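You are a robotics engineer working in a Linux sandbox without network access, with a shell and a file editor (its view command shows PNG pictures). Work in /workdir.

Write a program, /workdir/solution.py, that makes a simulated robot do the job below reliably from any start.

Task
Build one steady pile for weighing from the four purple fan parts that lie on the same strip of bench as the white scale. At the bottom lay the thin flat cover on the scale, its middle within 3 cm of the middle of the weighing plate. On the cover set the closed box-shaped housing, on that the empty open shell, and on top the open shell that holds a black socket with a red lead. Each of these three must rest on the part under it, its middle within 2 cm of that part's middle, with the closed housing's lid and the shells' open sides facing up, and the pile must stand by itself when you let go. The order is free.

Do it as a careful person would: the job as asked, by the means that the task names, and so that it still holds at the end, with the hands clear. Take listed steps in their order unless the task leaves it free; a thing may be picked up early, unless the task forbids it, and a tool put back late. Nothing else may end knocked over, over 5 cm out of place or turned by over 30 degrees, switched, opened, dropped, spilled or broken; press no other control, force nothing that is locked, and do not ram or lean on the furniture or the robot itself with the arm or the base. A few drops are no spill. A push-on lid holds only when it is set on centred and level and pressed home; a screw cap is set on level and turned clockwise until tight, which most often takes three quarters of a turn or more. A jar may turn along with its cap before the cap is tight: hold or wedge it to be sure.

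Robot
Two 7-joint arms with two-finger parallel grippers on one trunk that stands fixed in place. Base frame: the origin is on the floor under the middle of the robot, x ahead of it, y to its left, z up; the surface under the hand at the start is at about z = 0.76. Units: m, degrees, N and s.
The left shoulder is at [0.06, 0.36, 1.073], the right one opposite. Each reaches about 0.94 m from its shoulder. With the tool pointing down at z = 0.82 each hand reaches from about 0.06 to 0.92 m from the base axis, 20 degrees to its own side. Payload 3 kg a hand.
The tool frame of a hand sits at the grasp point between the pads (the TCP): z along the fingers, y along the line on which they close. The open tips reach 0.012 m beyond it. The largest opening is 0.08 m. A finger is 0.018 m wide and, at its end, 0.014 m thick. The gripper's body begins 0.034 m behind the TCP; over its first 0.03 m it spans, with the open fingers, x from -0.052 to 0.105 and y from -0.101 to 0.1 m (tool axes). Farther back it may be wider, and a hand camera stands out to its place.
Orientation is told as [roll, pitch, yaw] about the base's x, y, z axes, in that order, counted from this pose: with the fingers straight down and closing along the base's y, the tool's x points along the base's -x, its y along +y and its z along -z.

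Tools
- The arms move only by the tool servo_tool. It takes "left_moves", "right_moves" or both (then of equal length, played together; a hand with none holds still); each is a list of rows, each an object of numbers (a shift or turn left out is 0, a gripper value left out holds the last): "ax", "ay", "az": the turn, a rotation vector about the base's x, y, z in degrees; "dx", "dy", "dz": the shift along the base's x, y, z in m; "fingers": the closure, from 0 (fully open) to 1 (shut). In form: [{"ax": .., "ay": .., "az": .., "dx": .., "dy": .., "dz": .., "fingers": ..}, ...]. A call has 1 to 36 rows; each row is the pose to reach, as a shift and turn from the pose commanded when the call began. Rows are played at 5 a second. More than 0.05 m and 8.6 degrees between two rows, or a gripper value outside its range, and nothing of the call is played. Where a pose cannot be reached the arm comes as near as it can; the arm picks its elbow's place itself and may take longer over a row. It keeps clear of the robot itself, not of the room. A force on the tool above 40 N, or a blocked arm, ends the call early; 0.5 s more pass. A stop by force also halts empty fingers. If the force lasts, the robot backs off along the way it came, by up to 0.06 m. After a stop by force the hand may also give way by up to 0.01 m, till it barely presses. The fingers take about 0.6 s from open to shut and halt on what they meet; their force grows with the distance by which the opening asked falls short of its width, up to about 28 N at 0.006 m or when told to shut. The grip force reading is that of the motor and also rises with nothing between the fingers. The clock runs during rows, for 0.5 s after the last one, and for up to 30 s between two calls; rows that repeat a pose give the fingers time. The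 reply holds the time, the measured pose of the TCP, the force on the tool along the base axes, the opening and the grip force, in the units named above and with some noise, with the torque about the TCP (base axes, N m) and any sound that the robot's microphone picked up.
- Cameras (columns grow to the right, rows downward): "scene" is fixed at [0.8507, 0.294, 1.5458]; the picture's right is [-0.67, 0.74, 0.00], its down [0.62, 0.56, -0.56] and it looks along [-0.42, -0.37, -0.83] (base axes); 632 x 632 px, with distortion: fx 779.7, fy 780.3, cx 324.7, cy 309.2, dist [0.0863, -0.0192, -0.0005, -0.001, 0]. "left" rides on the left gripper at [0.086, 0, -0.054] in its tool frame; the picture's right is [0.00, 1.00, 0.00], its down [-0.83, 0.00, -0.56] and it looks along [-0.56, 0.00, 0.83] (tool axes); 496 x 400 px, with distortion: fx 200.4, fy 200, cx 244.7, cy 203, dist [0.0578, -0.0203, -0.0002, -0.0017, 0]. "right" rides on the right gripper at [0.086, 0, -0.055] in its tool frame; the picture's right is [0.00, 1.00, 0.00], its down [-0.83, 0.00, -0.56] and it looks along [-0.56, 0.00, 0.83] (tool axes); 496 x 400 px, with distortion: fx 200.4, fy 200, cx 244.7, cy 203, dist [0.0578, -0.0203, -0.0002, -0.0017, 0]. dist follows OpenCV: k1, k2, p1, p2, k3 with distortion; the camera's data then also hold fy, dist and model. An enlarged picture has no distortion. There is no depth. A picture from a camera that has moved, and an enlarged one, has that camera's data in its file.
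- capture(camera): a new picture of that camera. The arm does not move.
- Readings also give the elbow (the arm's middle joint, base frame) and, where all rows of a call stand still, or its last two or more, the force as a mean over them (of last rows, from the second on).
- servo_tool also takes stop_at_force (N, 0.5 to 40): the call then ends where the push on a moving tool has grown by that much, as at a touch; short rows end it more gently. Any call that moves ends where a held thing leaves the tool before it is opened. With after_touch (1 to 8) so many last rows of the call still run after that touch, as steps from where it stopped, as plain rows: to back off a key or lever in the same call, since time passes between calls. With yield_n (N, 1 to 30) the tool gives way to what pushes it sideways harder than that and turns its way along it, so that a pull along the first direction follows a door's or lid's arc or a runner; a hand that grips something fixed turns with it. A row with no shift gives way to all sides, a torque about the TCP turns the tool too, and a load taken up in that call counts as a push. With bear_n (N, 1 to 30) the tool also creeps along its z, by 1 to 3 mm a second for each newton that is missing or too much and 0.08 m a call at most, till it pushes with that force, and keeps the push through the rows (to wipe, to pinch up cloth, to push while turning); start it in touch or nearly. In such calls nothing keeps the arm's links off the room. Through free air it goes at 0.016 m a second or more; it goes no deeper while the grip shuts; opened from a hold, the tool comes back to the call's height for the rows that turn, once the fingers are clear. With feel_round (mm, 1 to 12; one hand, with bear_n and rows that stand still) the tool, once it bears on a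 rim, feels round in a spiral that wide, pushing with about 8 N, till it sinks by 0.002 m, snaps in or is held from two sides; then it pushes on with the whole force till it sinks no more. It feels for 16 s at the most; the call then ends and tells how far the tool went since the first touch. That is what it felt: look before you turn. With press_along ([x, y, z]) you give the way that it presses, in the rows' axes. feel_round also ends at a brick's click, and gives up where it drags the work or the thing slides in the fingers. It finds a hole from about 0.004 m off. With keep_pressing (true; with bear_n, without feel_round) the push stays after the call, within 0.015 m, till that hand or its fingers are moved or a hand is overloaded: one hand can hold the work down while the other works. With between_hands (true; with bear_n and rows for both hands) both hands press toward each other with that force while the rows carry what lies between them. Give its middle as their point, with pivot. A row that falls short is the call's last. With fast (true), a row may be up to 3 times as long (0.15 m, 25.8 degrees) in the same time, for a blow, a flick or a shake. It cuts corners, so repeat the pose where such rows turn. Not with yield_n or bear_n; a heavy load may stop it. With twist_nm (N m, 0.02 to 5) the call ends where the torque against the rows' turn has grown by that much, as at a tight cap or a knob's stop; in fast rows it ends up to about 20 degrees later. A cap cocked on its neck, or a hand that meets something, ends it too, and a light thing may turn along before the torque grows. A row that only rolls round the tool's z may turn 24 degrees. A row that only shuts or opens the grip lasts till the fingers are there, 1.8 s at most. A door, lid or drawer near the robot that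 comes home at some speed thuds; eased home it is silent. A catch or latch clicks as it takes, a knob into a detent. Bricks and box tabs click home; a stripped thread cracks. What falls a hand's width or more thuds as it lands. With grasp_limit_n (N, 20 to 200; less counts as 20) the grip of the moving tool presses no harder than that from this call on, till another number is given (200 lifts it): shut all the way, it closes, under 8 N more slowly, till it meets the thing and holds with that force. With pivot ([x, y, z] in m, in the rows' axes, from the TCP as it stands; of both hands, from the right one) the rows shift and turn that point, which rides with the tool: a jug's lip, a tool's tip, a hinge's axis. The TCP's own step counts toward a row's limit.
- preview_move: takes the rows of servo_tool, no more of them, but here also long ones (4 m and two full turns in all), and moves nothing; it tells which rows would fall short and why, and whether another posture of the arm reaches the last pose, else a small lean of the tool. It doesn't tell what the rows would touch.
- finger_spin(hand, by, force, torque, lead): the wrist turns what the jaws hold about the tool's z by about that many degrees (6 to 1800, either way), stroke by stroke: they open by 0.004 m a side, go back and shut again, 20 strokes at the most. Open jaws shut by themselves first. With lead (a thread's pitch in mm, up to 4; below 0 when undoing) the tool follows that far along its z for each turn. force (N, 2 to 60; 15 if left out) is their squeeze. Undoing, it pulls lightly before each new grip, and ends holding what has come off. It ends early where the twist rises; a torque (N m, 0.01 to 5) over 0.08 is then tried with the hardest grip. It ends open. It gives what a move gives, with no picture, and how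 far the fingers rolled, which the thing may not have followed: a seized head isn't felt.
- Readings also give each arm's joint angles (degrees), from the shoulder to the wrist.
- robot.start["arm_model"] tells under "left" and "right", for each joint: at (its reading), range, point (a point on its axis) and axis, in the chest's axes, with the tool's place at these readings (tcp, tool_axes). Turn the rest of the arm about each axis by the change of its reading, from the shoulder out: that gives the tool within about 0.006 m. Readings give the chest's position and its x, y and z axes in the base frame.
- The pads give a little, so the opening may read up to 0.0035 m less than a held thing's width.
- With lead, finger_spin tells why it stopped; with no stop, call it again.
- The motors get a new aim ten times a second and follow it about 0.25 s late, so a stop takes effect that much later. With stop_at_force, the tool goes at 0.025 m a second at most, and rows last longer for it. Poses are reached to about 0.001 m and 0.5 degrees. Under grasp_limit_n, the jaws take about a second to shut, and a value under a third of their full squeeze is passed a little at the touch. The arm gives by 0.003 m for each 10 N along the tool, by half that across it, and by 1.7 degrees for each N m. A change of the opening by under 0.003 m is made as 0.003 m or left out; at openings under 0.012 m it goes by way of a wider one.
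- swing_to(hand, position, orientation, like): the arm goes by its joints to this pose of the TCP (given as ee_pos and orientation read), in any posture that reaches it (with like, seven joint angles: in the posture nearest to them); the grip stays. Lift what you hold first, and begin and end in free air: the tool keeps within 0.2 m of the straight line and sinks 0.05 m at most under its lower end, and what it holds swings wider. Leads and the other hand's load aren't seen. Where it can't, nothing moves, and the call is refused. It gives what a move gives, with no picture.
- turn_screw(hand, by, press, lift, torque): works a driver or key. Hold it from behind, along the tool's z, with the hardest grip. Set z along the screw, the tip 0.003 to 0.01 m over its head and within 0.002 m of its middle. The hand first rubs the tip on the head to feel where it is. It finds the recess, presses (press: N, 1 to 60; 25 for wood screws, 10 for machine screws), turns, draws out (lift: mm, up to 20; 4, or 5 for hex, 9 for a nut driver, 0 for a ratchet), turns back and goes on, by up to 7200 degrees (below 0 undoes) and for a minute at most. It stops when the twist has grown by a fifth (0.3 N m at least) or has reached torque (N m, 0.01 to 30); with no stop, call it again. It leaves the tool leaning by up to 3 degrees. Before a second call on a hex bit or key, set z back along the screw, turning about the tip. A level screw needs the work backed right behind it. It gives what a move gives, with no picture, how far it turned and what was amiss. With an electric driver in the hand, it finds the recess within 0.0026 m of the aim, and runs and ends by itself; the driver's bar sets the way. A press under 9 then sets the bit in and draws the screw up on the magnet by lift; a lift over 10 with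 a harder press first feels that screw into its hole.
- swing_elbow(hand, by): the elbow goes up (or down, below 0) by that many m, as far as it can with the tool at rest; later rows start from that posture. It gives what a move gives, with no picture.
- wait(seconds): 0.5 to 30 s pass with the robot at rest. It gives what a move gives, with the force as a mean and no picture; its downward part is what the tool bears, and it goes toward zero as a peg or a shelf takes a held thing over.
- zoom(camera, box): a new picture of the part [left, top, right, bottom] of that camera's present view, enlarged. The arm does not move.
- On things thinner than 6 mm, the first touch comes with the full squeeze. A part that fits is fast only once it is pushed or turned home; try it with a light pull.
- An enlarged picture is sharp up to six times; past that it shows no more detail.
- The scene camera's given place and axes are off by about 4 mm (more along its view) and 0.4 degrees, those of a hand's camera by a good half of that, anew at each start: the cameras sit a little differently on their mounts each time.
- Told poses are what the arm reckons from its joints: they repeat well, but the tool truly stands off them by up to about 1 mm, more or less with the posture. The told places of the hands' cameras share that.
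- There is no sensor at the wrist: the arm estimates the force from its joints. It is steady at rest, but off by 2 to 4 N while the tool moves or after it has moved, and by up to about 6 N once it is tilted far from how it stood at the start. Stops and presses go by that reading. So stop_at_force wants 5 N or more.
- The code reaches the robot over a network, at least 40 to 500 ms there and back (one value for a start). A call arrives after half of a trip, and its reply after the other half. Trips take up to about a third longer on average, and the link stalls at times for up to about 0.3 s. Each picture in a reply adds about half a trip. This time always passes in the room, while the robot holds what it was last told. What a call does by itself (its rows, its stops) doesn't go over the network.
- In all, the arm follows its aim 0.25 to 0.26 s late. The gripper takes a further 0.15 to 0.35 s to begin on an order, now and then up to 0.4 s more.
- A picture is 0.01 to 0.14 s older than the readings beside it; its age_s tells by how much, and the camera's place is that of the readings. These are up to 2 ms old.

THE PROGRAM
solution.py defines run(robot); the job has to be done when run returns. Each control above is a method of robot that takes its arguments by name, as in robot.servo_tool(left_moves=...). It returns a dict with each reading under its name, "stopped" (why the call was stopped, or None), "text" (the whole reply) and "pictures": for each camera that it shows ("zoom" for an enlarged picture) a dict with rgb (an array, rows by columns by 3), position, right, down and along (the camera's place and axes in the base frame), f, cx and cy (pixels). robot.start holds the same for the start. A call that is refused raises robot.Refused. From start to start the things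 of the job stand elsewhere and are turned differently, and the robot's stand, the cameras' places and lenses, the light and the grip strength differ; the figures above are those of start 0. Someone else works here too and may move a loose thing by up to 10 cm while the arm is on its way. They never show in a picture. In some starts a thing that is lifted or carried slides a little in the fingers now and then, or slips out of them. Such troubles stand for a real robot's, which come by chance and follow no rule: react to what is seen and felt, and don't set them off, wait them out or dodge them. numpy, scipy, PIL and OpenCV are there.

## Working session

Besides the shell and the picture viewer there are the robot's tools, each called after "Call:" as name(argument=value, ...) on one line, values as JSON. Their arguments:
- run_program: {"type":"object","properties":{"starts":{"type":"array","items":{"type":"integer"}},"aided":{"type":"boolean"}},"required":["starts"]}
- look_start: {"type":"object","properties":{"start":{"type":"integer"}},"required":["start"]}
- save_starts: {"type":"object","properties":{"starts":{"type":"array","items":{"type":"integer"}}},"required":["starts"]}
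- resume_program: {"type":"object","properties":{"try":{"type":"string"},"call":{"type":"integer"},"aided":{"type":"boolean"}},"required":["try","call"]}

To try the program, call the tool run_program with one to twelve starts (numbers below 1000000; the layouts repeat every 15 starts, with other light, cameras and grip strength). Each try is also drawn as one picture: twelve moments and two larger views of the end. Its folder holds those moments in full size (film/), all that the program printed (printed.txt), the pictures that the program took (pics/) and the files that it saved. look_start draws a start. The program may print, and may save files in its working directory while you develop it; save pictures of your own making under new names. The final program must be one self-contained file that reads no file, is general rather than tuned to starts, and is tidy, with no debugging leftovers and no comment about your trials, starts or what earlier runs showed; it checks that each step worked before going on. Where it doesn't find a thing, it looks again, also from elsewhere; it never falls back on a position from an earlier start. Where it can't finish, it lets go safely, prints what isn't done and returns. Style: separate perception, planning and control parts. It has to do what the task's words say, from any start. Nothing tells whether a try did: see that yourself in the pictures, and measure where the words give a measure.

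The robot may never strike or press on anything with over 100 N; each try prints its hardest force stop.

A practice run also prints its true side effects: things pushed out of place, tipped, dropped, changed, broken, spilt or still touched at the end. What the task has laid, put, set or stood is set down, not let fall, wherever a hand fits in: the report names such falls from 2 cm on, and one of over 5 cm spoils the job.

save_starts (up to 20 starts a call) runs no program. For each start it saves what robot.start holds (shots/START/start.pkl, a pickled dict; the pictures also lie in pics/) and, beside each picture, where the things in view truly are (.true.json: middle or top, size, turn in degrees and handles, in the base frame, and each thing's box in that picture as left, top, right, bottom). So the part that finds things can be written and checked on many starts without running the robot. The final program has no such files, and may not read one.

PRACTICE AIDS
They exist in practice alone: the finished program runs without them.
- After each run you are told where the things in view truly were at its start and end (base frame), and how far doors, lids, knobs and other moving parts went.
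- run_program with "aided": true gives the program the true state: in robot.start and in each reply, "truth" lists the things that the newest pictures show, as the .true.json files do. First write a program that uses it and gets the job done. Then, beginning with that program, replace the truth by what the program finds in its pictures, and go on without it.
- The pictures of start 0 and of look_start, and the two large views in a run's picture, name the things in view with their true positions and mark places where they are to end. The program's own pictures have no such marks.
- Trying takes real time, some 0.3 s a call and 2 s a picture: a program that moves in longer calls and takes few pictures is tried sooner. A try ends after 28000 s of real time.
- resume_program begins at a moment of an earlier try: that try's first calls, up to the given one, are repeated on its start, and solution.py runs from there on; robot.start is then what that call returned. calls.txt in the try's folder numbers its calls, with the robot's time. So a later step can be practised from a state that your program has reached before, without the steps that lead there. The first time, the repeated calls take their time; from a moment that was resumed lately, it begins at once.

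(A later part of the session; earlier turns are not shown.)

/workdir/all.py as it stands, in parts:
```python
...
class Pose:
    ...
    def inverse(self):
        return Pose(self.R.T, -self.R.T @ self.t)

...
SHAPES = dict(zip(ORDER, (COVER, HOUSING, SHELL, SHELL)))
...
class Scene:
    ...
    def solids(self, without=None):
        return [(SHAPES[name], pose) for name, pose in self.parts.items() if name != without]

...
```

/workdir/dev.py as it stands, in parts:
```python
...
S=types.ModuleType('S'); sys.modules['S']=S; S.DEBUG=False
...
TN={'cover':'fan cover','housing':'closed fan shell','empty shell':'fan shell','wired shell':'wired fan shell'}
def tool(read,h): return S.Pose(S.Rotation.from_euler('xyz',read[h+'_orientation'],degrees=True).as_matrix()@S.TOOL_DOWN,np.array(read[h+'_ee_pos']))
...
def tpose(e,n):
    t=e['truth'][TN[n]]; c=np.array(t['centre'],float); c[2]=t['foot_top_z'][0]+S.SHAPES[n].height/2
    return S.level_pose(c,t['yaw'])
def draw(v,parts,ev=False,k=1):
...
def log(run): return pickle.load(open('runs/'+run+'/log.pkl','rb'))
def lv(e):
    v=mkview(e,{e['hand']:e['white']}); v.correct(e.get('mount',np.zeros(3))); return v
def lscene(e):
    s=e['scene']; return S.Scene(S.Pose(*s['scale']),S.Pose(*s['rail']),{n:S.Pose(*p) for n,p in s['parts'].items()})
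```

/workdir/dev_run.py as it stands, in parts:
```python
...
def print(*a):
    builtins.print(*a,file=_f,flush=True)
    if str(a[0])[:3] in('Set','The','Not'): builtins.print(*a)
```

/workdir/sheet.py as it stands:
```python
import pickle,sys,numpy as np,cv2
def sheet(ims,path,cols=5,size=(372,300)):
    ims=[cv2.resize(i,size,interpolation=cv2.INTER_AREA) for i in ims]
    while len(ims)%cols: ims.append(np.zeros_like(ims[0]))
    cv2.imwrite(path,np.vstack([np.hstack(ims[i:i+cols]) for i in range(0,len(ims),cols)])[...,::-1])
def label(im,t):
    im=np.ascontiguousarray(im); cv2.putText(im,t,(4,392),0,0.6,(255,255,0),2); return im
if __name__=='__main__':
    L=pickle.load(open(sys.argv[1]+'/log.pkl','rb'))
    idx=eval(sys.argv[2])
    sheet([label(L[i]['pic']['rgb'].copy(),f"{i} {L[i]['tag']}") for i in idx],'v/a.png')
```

Call:
run_program(starts=[2,3,4,8], aided=true)

```text
start 2: the program ran to its end; ended at 247 s after 109 calls; force stops 0; side effects: none; picture: runs/009_start2/film.png
truly, at the start (base frame, m): fan cover middle [0.562, 0.142, 0.763], turned 90.0 degrees; kitchen scale pan top [0.662, -0.05, 0.778], turned 90.0 degrees; closed fan shell middle [0.735, -0.22, 0.774], turned 90.0 degrees; fan shell middle [0.735, 0.12, 0.774], turned 90.0 degrees; fan cover middle [0.735, -0.222, 0.79], turned 90.0 degrees; wired fan shell middle [0.635, -0.31, 0.774], turned 90.0 degrees; belt speed dial middle [0.664, 0.415, 0.827], turned to 0.0 degrees (shut -60.0, open 60.0); belt direction switch middle [0.734, 0.412, 0.827], turned to 0.0 degrees (shut 0.0, open 60.0); socket lead middle [0.636, -0.312, 0.779], turned to -80.0 degrees (shut 0.0, open 105.0); charging socket middle [0.635, -0.287, 0.766], turned 90.0 degrees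; small button middle [0.649, -0.291, 0.764], turned 90.0 degrees; kitchen scale tare button middle [0.766, 0.005, 0.779], slid to -0.0 (shut 0.0, open 0.002); belt mains switch middle [0.734, 0.478, 0.827], turned to 60.0 degrees (shut 0.0, open 60.0); kitchen scale middle [0.68, -0.05, 0.769], turned 90.0 degrees; belt stop button middle [0.668, 0.525, 0.825], slid to -0.0 (shut 0.0, open 0.004); marker pen middle [0.715, -0.47, 0.769], turned 90.0 degrees
truly, at the end (base frame, m): fan cover middle [0.665, -0.05, 0.781], turned 0.0 degrees; kitchen scale pan top [0.662, -0.05, 0.778], turned 90.0 degrees; closed fan shell middle [0.661, -0.05, 0.798], turned -180.0 degrees; fan shell middle [0.66, -0.05, 0.831], turned -180.0 degrees; fan cover middle [0.663, -0.05, 0.814], turned -180.0 degrees; wired fan shell middle [0.66, -0.042, 0.858], turned 90.0 degrees; charging socket middle [0.66, -0.018, 0.85], turned 90.0 degrees; small button middle [0.674, -0.022, 0.848], turned 90.0 degrees; socket lead middle [0.661, -0.044, 0.863], turned to -80.1 degrees (shut 0.0, open 105.0); kitchen scale tare button middle [0.766, 0.005, 0.779], slid to -0.0 (shut 0.0, open 0.002); kitchen scale middle [0.68, -0.05, 0.769], turned 90.0 degrees; belt speed dial middle [0.664, 0.415, 0.827], turned to 0.0 degrees (shut -60.0, open 60.0); marker pen middle [0.715, -0.47, 0.769], turned 90.0 degrees; belt direction switch middle [0.734, 0.412, 0.827], turned to 0.0 degrees (shut 0.0, open 60.0); belt mains switch middle [0.734, 0.478, 0.827], turned to 60.0 degrees (shut 0.0, open 60.0)
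truly, parts that move: belt speed dial turns from -60 (shut) to 60 (open) degrees: 0 at the start, 0 to 0 on the way, 0 at the end; belt direction switch turns from 0 (shut) to 60 (open) degrees: 0 at the start, 0 to 0 on the way, 0 at the end; socket lead turns from 0 (shut) to 105 (open) degrees: -80 at the start, -80.1 to -80 on the way, -80.1 at the end; kitchen scale tare button slides from 0 (shut) to 2 (open) mm: -0 at the start, -0 to -0 on the way, -0 at the end; belt mains switch turns from 0 (shut) to 60 (open) degrees: 60 at the start, 60 to 60 on the way, 60 at the end; belt stop button slides from 0 (shut) to 4 (open) mm: -0 at the start, -0 to -0 on the way, -0 at the end
The pile stands on the scale.

start 3: the program ran to its end; ended at 250 s after 129 calls; force stops 0; side effects: none; picture: runs/009_start3/film.png
truly, at the start (base frame, m): fan cover middle [0.663, 0.136, 0.763], turned 90.0 degrees; kitchen scale pan top [0.662, -0.1, 0.778], turned 90.0 degrees; closed fan shell middle [0.735, -0.27, 0.774], turned 90.0 degrees; fan shell middle [0.735, 0.07, 0.774], turned 90.0 degrees; fan cover middle [0.735, -0.272, 0.79], turned 90.0 degrees; wired fan shell middle [0.635, -0.36, 0.774], turned 90.0 degrees; socket lead middle [0.636, -0.362, 0.779], turned to -80.0 degrees (shut 0.0, open 105.0); charging socket middle [0.635, -0.337, 0.766], turned 90.0 degrees; small button middle [0.649, -0.341, 0.764], turned 90.0 degrees; belt speed dial middle [0.664, 0.365, 0.827], turned to 0.0 degrees (shut -60.0, open 60.0); kitchen scale middle [0.68, -0.1, 0.769], turned 90.0 degrees; belt direction switch middle [0.734, 0.362, 0.827], turned to 0.0 degrees (shut 0.0, open 60.0); belt stop button middle [0.668, 0.475,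 0.825], slid to -0.0 (shut 0.0, open 0.004); marker pen middle [0.715, -0.52, 0.769], turned 90.0 degrees; belt mains switch middle [0.734, 0.428, 0.827], turned to 60.0 degrees (shut 0.0, open 60.0); kitchen scale tare button middle [0.766, -0.045, 0.779], slid to -0.0 (shut 0.0, open 0.002)
truly, at the end (base frame, m): fan cover middle [0.662, -0.1, 0.781], turned 0.0 degrees; kitchen scale pan top [0.662, -0.1, 0.778], turned 90.0 degrees; closed fan shell middle [0.658, -0.101, 0.798], turned 180.0 degrees; fan shell middle [0.656, -0.1, 0.831], turned -180.0 degrees; fan cover middle [0.659, -0.101, 0.814], turned 180.0 degrees; wired fan shell middle [0.655, -0.1, 0.858], turned 90.0 degrees; charging socket middle [0.655, -0.077, 0.85], turned 90.0 degrees; small button middle [0.669, -0.081, 0.848], turned 90.0 degrees; socket lead middle [0.656, -0.103, 0.863], turned to -80.1 degrees (shut 0.0, open 105.0); kitchen scale tare button middle [0.766, -0.045, 0.779], slid to -0.0 (shut 0.0, open 0.002); kitchen scale middle [0.68, -0.1, 0.769], turned 90.0 degrees; belt speed dial middle [0.664, 0.365, 0.827], turned to 0.0 degrees (shut -60.0, open 60.0); marker pen middle [0.715, -0.52, 0.769], turned 90.0 degrees; belt direction switch middle [0.734, 0.362, 0.827], turned to 0.0 degrees (shut 0.0, open 60.0); belt mains switch middle [0.734, 0.428, 0.827], turned to 60.0 degrees (shut 0.0, open 60.0)
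truly, parts that move: socket lead turns from 0 (shut) to 105 (open) degrees: -80 at the start, -80.1 to -80 on the way, -80.1 at the end; belt speed dial turns from -60 (shut) to 60 (open) degrees: 0 at the start, 0 to 0 on the way, 0 at the end; belt direction switch turns from 0 (shut) to 60 (open) degrees: 0 at the start, 0 to 0 on the way, 0 at the end; belt stop button slides from 0 (shut) to 4 (open) mm: -0 at the start, -0 to -0 on the way, -0 at the end; belt mains switch turns from 0 (shut) to 60 (open) degrees: 60 at the start, 60 to 60 on the way, 60 at the end; kitchen scale tare button slides from 0 (shut) to 2 (open) mm: -0 at the start, -0 to -0 on the way, -0 at the end; belt start button slides from 0 (shut) to 4 (open) mm: -0 at the start, -0 to -0 on the way, -0 at the end
Setback: the housing is not where it was.
The pile stands on the scale.

start 4: the program ran to its end; ended at 245 s after 110 calls; force stops 0; side effects: none; picture: runs/009_start4/film.png
truly, at the start (base frame, m): fan cover middle [0.597, 0.131, 0.763], turned 90.0 degrees; kitchen scale pan top [0.612, -0.05, 0.778], turned 90.0 degrees; closed fan shell middle [0.685, -0.22, 0.774], turned 90.0 degrees; fan shell middle [0.685, 0.12, 0.774], turned 90.0 degrees; fan cover middle [0.685, -0.221, 0.79], turned 90.0 degrees; wired fan shell middle [0.585, -0.31, 0.774], turned 90.0 degrees; socket lead middle [0.586, -0.312, 0.779], turned to -80.0 degrees (shut 0.0, open 105.0); charging socket middle [0.585, -0.286, 0.766], turned 90.0 degrees; small button middle [0.599, -0.29, 0.764], turned 90.0 degrees; belt speed dial middle [0.614, 0.415, 0.827], turned to 0.0 degrees (shut -60.0, open 60.0); belt direction switch middle [0.684, 0.412, 0.827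], turned to 0.0 degrees (shut 0.0, open 60.0); marker pen middle [0.665, -0.47, 0.769], turned 90.0 degrees; belt mains switch middle [0.684, 0.478, 0.827], turned to 60.0 degrees (shut 0.0, open 60.0); kitchen scale tare button middle [0.716, 0.005, 0.779], slid to -0.0 (shut 0.0, open 0.002); kitchen scale middle [0.63, -0.05, 0.769], turned 90.0 degrees; belt stop button middle [0.618, 0.525, 0.825], slid to -0.0 (shut 0.0, open 0.004)
truly, at the end (base frame, m): fan cover middle [0.618, -0.05, 0.781], turned -1.0 degrees; kitchen scale pan top [0.612, -0.05, 0.778], turned 90.0 degrees; closed fan shell middle [0.616, -0.051, 0.798], turned 179.0 degrees; fan shell middle [0.615, -0.051, 0.831], turned 180.0 degrees; fan cover middle [0.617, -0.051, 0.814], turned 179.0 degrees; wired fan shell middle [0.614, -0.05, 0.858], turned 89.0 degrees; charging socket middle [0.615, -0.026, 0.85], turned 89.0 degrees; small button middle [0.628, -0.03, 0.848], turned 89.0 degrees; socket lead middle [0.615, -0.052, 0.863], turned to -80.1 degrees (shut 0.0, open 105.0); kitchen scale tare button middle [0.716, 0.005, 0.779], slid to -0.0 (shut 0.0, open 0.002); kitchen scale middle [0.63, -0.05, 0.769], turned 90.0 degrees; belt speed dial middle [0.614, 0.415, 0.827], turned to 0.0 degrees (shut -60.0, open 60.0); marker pen middle [0.665, -0.47, 0.769], turned 90.0 degrees; belt direction switch middle [0.684, 0.412, 0.827], turned to 0.0 degrees (shut 0.0, open 60.0); belt mains switch middle [0.684, 0.478, 0.827], turned to 60.0 degrees (shut 0.0, open 60.0); belt stop button middle [0.618, 0.525, 0.825], slid to -0.0 (shut 0.0, open 0.004)
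truly, parts that move: socket lead turns from 0 (shut) to 105 (open) degrees: -80 at the start, -80.1 to -80 on the way, -80.1 at the end; belt speed dial turns from -60 (shut) to 60 (open) degrees: 0 at the start, 0 to 0 on the way, 0 at the end; belt direction switch turns from 0 (shut) to 60 (open) degrees: 0 at the start, 0 to 0 on the way, 0 at the end; belt mains switch turns from 0 (shut) to 60 (open) degrees: 60 at the start, 60 to 60 on the way, 60 at the end; kitchen scale tare button slides from 0 (shut) to 2 (open) mm: -0 at the start, -0 to -0 on the way, -0 at the end; belt stop button slides from 0 (shut) to 4 (open) mm: -0 at the start, -0 to -0 on the way, -0 at the end
The pile stands on the scale.

start 8: the program ran to its end; ended at 217 s after 110 calls; force stops 0; side effects: none; picture: runs/009_start8/film.png
truly, at the start (base frame, m): fan cover middle [0.605, 0.18, 0.763], turned 90.0 degrees; kitchen scale pan top [0.612, -0.05, 0.778], turned 90.0 degrees; closed fan shell middle [0.685, -0.22, 0.774], turned 90.0 degrees; fan shell middle [0.685, 0.12, 0.774], turned 90.0 degrees; fan cover middle [0.685, -0.221, 0.79], turned 90.0 degrees; wired fan shell middle [0.585, -0.31, 0.774], turned 90.0 degrees; socket lead middle [0.586, -0.312, 0.779], turned to -80.0 degrees (shut 0.0, open 105.0); charging socket middle [0.585, -0.286, 0.766], turned 90.0 degrees; small button middle [0.599, -0.29, 0.764], turned 90.0 degrees; belt speed dial middle [0.614, 0.415, 0.827], turned to 0.0 degrees (shut -60.0, open 60.0); belt direction switch middle [0.684, 0.412, 0.827], turned to 0.0 degrees (shut 0.0, open 60.0); kitchen scale middle [0.63, -0.05, 0.769], turned 90.0 degrees; belt mains switch middle [0.684, 0.478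, 0.827], turned to 60.0 degrees (shut 0.0, open 60.0); marker pen middle [0.665, -0.47, 0.769], turned 90.0 degrees; belt stop button middle [0.618, 0.525, 0.825], slid to -0.0 (shut 0.0, open 0.004); kitchen scale tare button middle [0.716, 0.005, 0.779], slid to -0.0 (shut 0.0, open 0.002)
truly, at the end (base frame, m): fan cover middle [0.615, -0.05, 0.781], turned 0.0 degrees; kitchen scale pan top [0.612, -0.05, 0.778], turned 90.0 degrees; closed fan shell middle [0.621, -0.05, 0.798], turned -180.0 degrees; fan shell middle [0.619, -0.05, 0.831], turned -179.0 degrees; fan cover middle [0.622, -0.05, 0.814], turned -180.0 degrees; wired fan shell middle [0.617, -0.041, 0.858], turned 91.0 degrees; charging socket middle [0.617, -0.018, 0.85], turned 91.0 degrees; small button middle [0.631, -0.021, 0.848], turned 91.0 degrees; socket lead middle [0.618, -0.044, 0.863], turned to -80.1 degrees (shut 0.0, open 105.0); kitchen scale tare button middle [0.716, 0.005, 0.779], slid to -0.0 (shut 0.0, open 0.002); kitchen scale middle [0.63, -0.05, 0.769], turned 90.0 degrees; belt speed dial middle [0.614, 0.415, 0.827], turned to 0.0 degrees (shut -60.0, open 60.0); marker pen middle [0.665, -0.47, 0.769], turned 90.0 degrees; belt direction switch middle [0.684, 0.412, 0.827], turned to 0.0 degrees (shut 0.0, open 60.0); belt mains switch middle [0.684, 0.478, 0.827], turned to 60.0 degrees (shut 0.0, open 60.0)
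truly, parts that move: socket lead turns from 0 (shut) to 105 (open) degrees: -80 at the start, -80.1 to -80 on the way, -80.1 at the end; belt speed dial turns from -60 (shut) to 60 (open) degrees: 0 at the start, 0 to 0 on the way, 0 at the end; belt direction switch turns from 0 (shut) to 60 (open) degrees: 0 at the start, 0 to 0 on the way, 0 at the end; belt mains switch turns from 0 (shut) to 60 (open) degrees: 60 at the start, 60 to 60 on the way, 60 at the end; belt stop button slides from 0 (shut) to 4 (open) mm: -0 at the start, -0 to -0 on the way, -0 at the end; kitchen scale tare button slides from 0 (shut) to 2 (open) mm: -0 at the start, -0 to -0 on the way, -0 at the end
The pile stands on the scale.
```

```bash
cd /workdir; git add -A src *.py *.sh >/dev/null 2>&1; git commit -qm first 2>&1 | tail -1; cat runs/009_start3/dbg.txt | cut -c1-150; for s in 2 4 8; do echo == $s; grep -E "slide|laid|tipped|found|grip at" runs/009_start$s/dbg.txt | tr '\n' ';' | tr -s ' '; done; grep -h confirm runs/009*/dbg.txt | awk '{print $3}' | sort | head -8 | tr '\n' ' '
```

```text
bash: line 43: git: command not found
   scale 0.64 [0.6, 0.01]
   identify [('housing', 42.4, 0, 90), ('empty shell', 36.6, 5, 89), ('wired shell', 36.6, 5, 89), ('empty shell', 36.3, 0, -91)]
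   confirm 0.033 0.98 [ 1. -1.  0.]
   found housing [ 0.735 -0.271  0.776] [-1.397  1.278  3.198]
   identify [('wired shell', 36.6, 0, 90), ('empty shell', 32.2, 0, 90), ('wired shell', 28.7, 0, -90), ('empty shell', 25.3, 0, -90)]
   confirm 0.027 0.98 [ 0. -0.  0.]
   found wired shell [ 0.635 -0.361  0.773] [-0.189  0.77  -0.296]
   identify [('empty shell', 37.2, 0, 88), ('cover', 31.1, 10, 90), ('cover', 31.1, 180, 90), ('empty shell', 30.0, 7, -93)]
   confirm 0.027 1.00 [ 0. -1.  0.]
   found empty shell [0.735 0.069 0.774] [-2.004  0.137 -2.206]
   identify [('cover', 29.4, 0, 90), ('cover', 27.9, 180, 90), ('cover', 18.2, 0, -90), ('cover', 16.7, 180, -90)]
   confirm 0.006 1.00 [-0.  0. -0.]
   found cover [0.663 0.135 0.763] [-0.156 -0.559  0.952]
75 Carry cover [0.663 0.135 0.763] (array([89.966, -0.   ]), array([0.663, 0.14 , 0.772]), 0.064)
   confirm 0.006 0.99 [-0.  0. -0.]
   confirm 0.006 0.98 [-0. -0. -0.]
   grip at [0.663 0.14  0.772] [4.821 0.454 9.364]
   slide [-0.  0.  1.] 0.5
   laid [ 0.36  -0.595 -0.944]
   scale 0.61 [0.52, 0.01]
   confirm 0.006 0.99 [-1.  0.  0.]
   tipped cover 0.5 0.5
   confirm 0.033 0.95 [ 0. -1.  0.]
   confirm 0.027 0.98 [-0. -0.  0.]
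   confirm 0.027 1.00 [ 1.  0. -0.]
110 Carry housing [ 0.735 -0.271  0.776] (array([-89.858,  -0.   ]), array([ 0.735, -0.276,  0.775]), 0.064)
   confirm 0.033 1.00 [-1. -1.  0.]
   confirm 0.033 0.71 [-0. -1. -0.]
Setback: the housing is not where it was.
   scale 0.6 [0.51, 0.01]
   confirm 0.006 0.99 [ 0. -0.  0.]
   tipped cover 0.4 0.3
   confirm 0.027 0.98 [ 0. -0. -0.]
   confirm 0.027 1.00 [ 0. -0. -0.]
   identify [('housing', 43.2, 0, 90), ('housing', 37.0, 180, 90), ('housing', 33.0, 0, -90), ('housing', 33.0, 71, 90)]
   confirm 0.033 0.99 [-0.  0.  0.]
   found housing [ 0.735 -0.271  0.777] [ 0.296 -0.716  0.339]
144 Carry housing [ 0.735 -0.271  0.777] (array([-90.02,  -0.  ]), array([ 0.735, -0.276,  0.775]), 0.064)
   confirm 0.033 1.00 [-0. -0. -0.]
   confirm 0.033 0.73 [-0. -1. -0.]
   grip at [ 0.735 -0.276  0.774] [ 3.838 -0.101 -2.059]
   slide [-1.  0.  6.] 4.5
   laid [ 0.228 -0.089 -3.856]
   scale 0.59 [0.51, -0.0]
   confirm 0.033 1.00 [-4. -1.  0.]
   tipped housing 0.5 0.9
   confirm 0.027 0.98 [-1. -0. -0.]
   confirm 0.027 1.00 [-1.  1. -0.]
180 Carry empty shell [0.734 0.068 0.774] (array([-90.435,  -0.   ]), array([0.734, 0.063, 0.775]), 0.064)
   confirm 0.027 0.99 [ 1.  1. -0.]
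   confirm 0.027 0.99 [ 0. -0. -0.]
   grip at [0.735 0.064 0.774] [4.471 0.528 0.817]
   slide [-1.  0.  2.] 0.7
   laid [-0.252 -0.049 -1.276]
   scale 0.4 [0.52, 0.01]
   confirm 0.027 1.00 [-1. -0. -0.]
   tipped empty shell 0.4 -0.1
   confirm 0.027 1.00 [-0. -0. -0.]
214 Carry wired shell [ 0.635 -0.36   0.773] (array([90.158, -0.   ]), array([ 0.635, -0.365,  0.775]), 0.064)
   confirm 0.027 0.89 [ 0. -0. -0.]
   confirm 0.027 0.73 [-0. -0. -0.]
   grip at [ 0.635 -0.365  0.775] [-4.795  0.277  1.643]
   slide [0. 0. 0.] 0.5
   laid [ 0.687  0.423 -0.448]
   scale 0.44 [0.52, 0.02]
   confirm 0.027 0.97 [-1. -1. -0.]
   tipped wired shell 1.1 -1.6
The pile stands on the scale.
== 2
 found housing [ 0.736 -0.22 0.776] [ 0.912 1.577 -2.445]; found empty shell [0.735 0.12 0.773] [ 0.748 0.482 -3.848]; found wired shell [ 0.636 -0.31 0.773] [-0.475 0.676 -1.109]; found cover [0.562 0.142 0.763] [ 0.118 -0.278 0.413]; grip at [0.562 0.137 0.773] [-5.173 0.222 9.673]; slide [-2. 0. 1.] 0.9; laid [ 0.296 0.093 -1.166]; tipped cover 0.6 -0.1; grip at [ 0.735 -0.226 0.774] [ 4.198 -0.408 -1.897]; slide [-1. 0. 13.] 13.6; laid [-0.296 0.564 -3.062]; tipped housing 1.7 0.2; grip at [0.735 0.114 0.775] [5.231 0.398 1.268]; slide [-2. 0. 2.] 1.4; laid [ 0.979 -0.592 -1.346]; tipped empty shell 1.4 -0.7; grip at [ 0.636 -0.314 0.774] [-4.631 0.286 1.039]; slide [ 9. 0. -0.] 4.4; laid [0.043 0.581 1.743]; tipped wired shell 5.0 -3.0;== 4
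 found wired shell [ 0.586 -0.31 0.774] [-1.732 -1.302 -0.468]; found empty shell [0.686 0.12 0.773] [ 3.017 1.102 -3.41 ]; found cover [0.597 0.131 0.763] [-0.097 -0.493 2.198]; found housing [ 0.686 -0.22 0.777] [ 0.352 -0.91 0.58 ]; grip at [0.596 0.125 0.773] [-4.67 0.016 10.064]; slide [-1. 0. 1.] 1.0; laid [ 0.766 -0.483 -1.614]; tipped cover 0.2 -0.0; grip at [ 0.686 -0.223 0.775] [ 1.917 0.109 -1.468]; slide [-0. 0. 5.] 4.5; laid [ 1.339 -0.2 -2.958]; tipped housing 0.8 0.5; grip at [0.687 0.115 0.774] [ 4.837 -0.678 0.887]; slide [-1. 0. 13.] 1.1; laid [-0.401 -0.147 -0.398]; tipped empty shell 1.4 -0.8; grip at [ 0.587 -0.316 0.775] [-4.367 0.484 1.072]; slide [1. 0. 0.] 0.1; laid [ 1.006 -0.444 0.24 ]; tipped wired shell 1.6 -2.3;== 8
 found wired shell [ 0.585 -0.31 0.774] [-0.665 0.282 -0.862]; found cover [0.605 0.18 0.763] [ 0.565 -0.624 6.224]; found empty shell [0.685 0.12 0.774] [ 0.077 0.348 -0.359]; found housing [ 0.685 -0.22 0.777] [ 0.165 -0.468 0.534]; grip at [0.604 0.175 0.772] [-4.416 -0.164 9.122]; slide [-1. 0. 1.] 0.8; laid [ 0.154 0.009 -0.608]; tipped cover 0.3 -0.2; grip at [ 0.683 -0.224 0.775] [ 3.073 0.613 -1.348]; slide [ 6. 0. -1.] 2.4; laid [0.453 0.614 0.58 ]; tipped housing 0.6 0.5; grip at [0.685 0.115 0.774] [ 4.629 -0.291 0.724]; slide [-1. 0. 1.] 0.6; laid [-0.085 -0.063 -0.509]; tipped empty shell 0.7 -0.4; grip at [ 0.585 -0.315 0.775] [-4.756 -0.001 1.902]; slide [10. 0. -1.] 3.2; laid [ 0.238 -0.244 1.077]; tipped wired shell 0.8 -1.9;0.71 0.73 0.73 0.73 0.75 0.79 0.79 0.79 
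```

```bash
cd /workdir; mkdir -p bak; cp -r src bak/src1; cat >> dev.py <<'E'
def tdict(e):
    T={}; th=e['truth']; cl=[t for t in th if t['name']=='closed fan shell']
    for t in th:
        n=t['name']
        if n=='fan cover' and cl and np.linalg.norm(np.array(t['centre'])-cl[0]['centre'])<0.0185 and t['centre'][2]>cl[0]['centre'][2]: continue
        T[n]=t
    return T
def tp(e,n): return tpose(dict(truth=tdict(e)),n)
E
cat > t6.py <<'E'
from dev import *
ims=[]
for run,n,k in (('009_start2','housing',1),('009_start2','wired shell',3),('009_start8','wired shell',3)):
    L=log(run); idx=[i for i,e in enumerate(L) if e['tag'].startswith('check_load')][k]
    for e in L[idx-1:idx+1]:
        v=lv(e); parts=[(S.SHAPES[n],tp(e,n))]+lscene(e).solids(n)
        ims+=[e['pic']['rgb'],draw(v,parts,True)]
        print(e['tag'],(tool(e['read'],e['hand']).inverse()@parts[0][1]).t*1000,tdict(e)[TN[n]]['tilt'])
sheet(ims,'v/a.png',4,(496,400))
E
python t6.py
```

```text
check/pick/carry [ 6.4 -0.4 -2. ] 0
check_load/carry/do_round [ 6.   0.3 -1.3] 1
check/pick/carry [-3.9  1.   1. ] 0
check_load/carry/do_round [-3.4  0.8  0.9] 0
check/pick/carry [-4.5 -0.1  1.9] 0
check_load/carry/do_round [-4.2  0.   2.6] 0
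```

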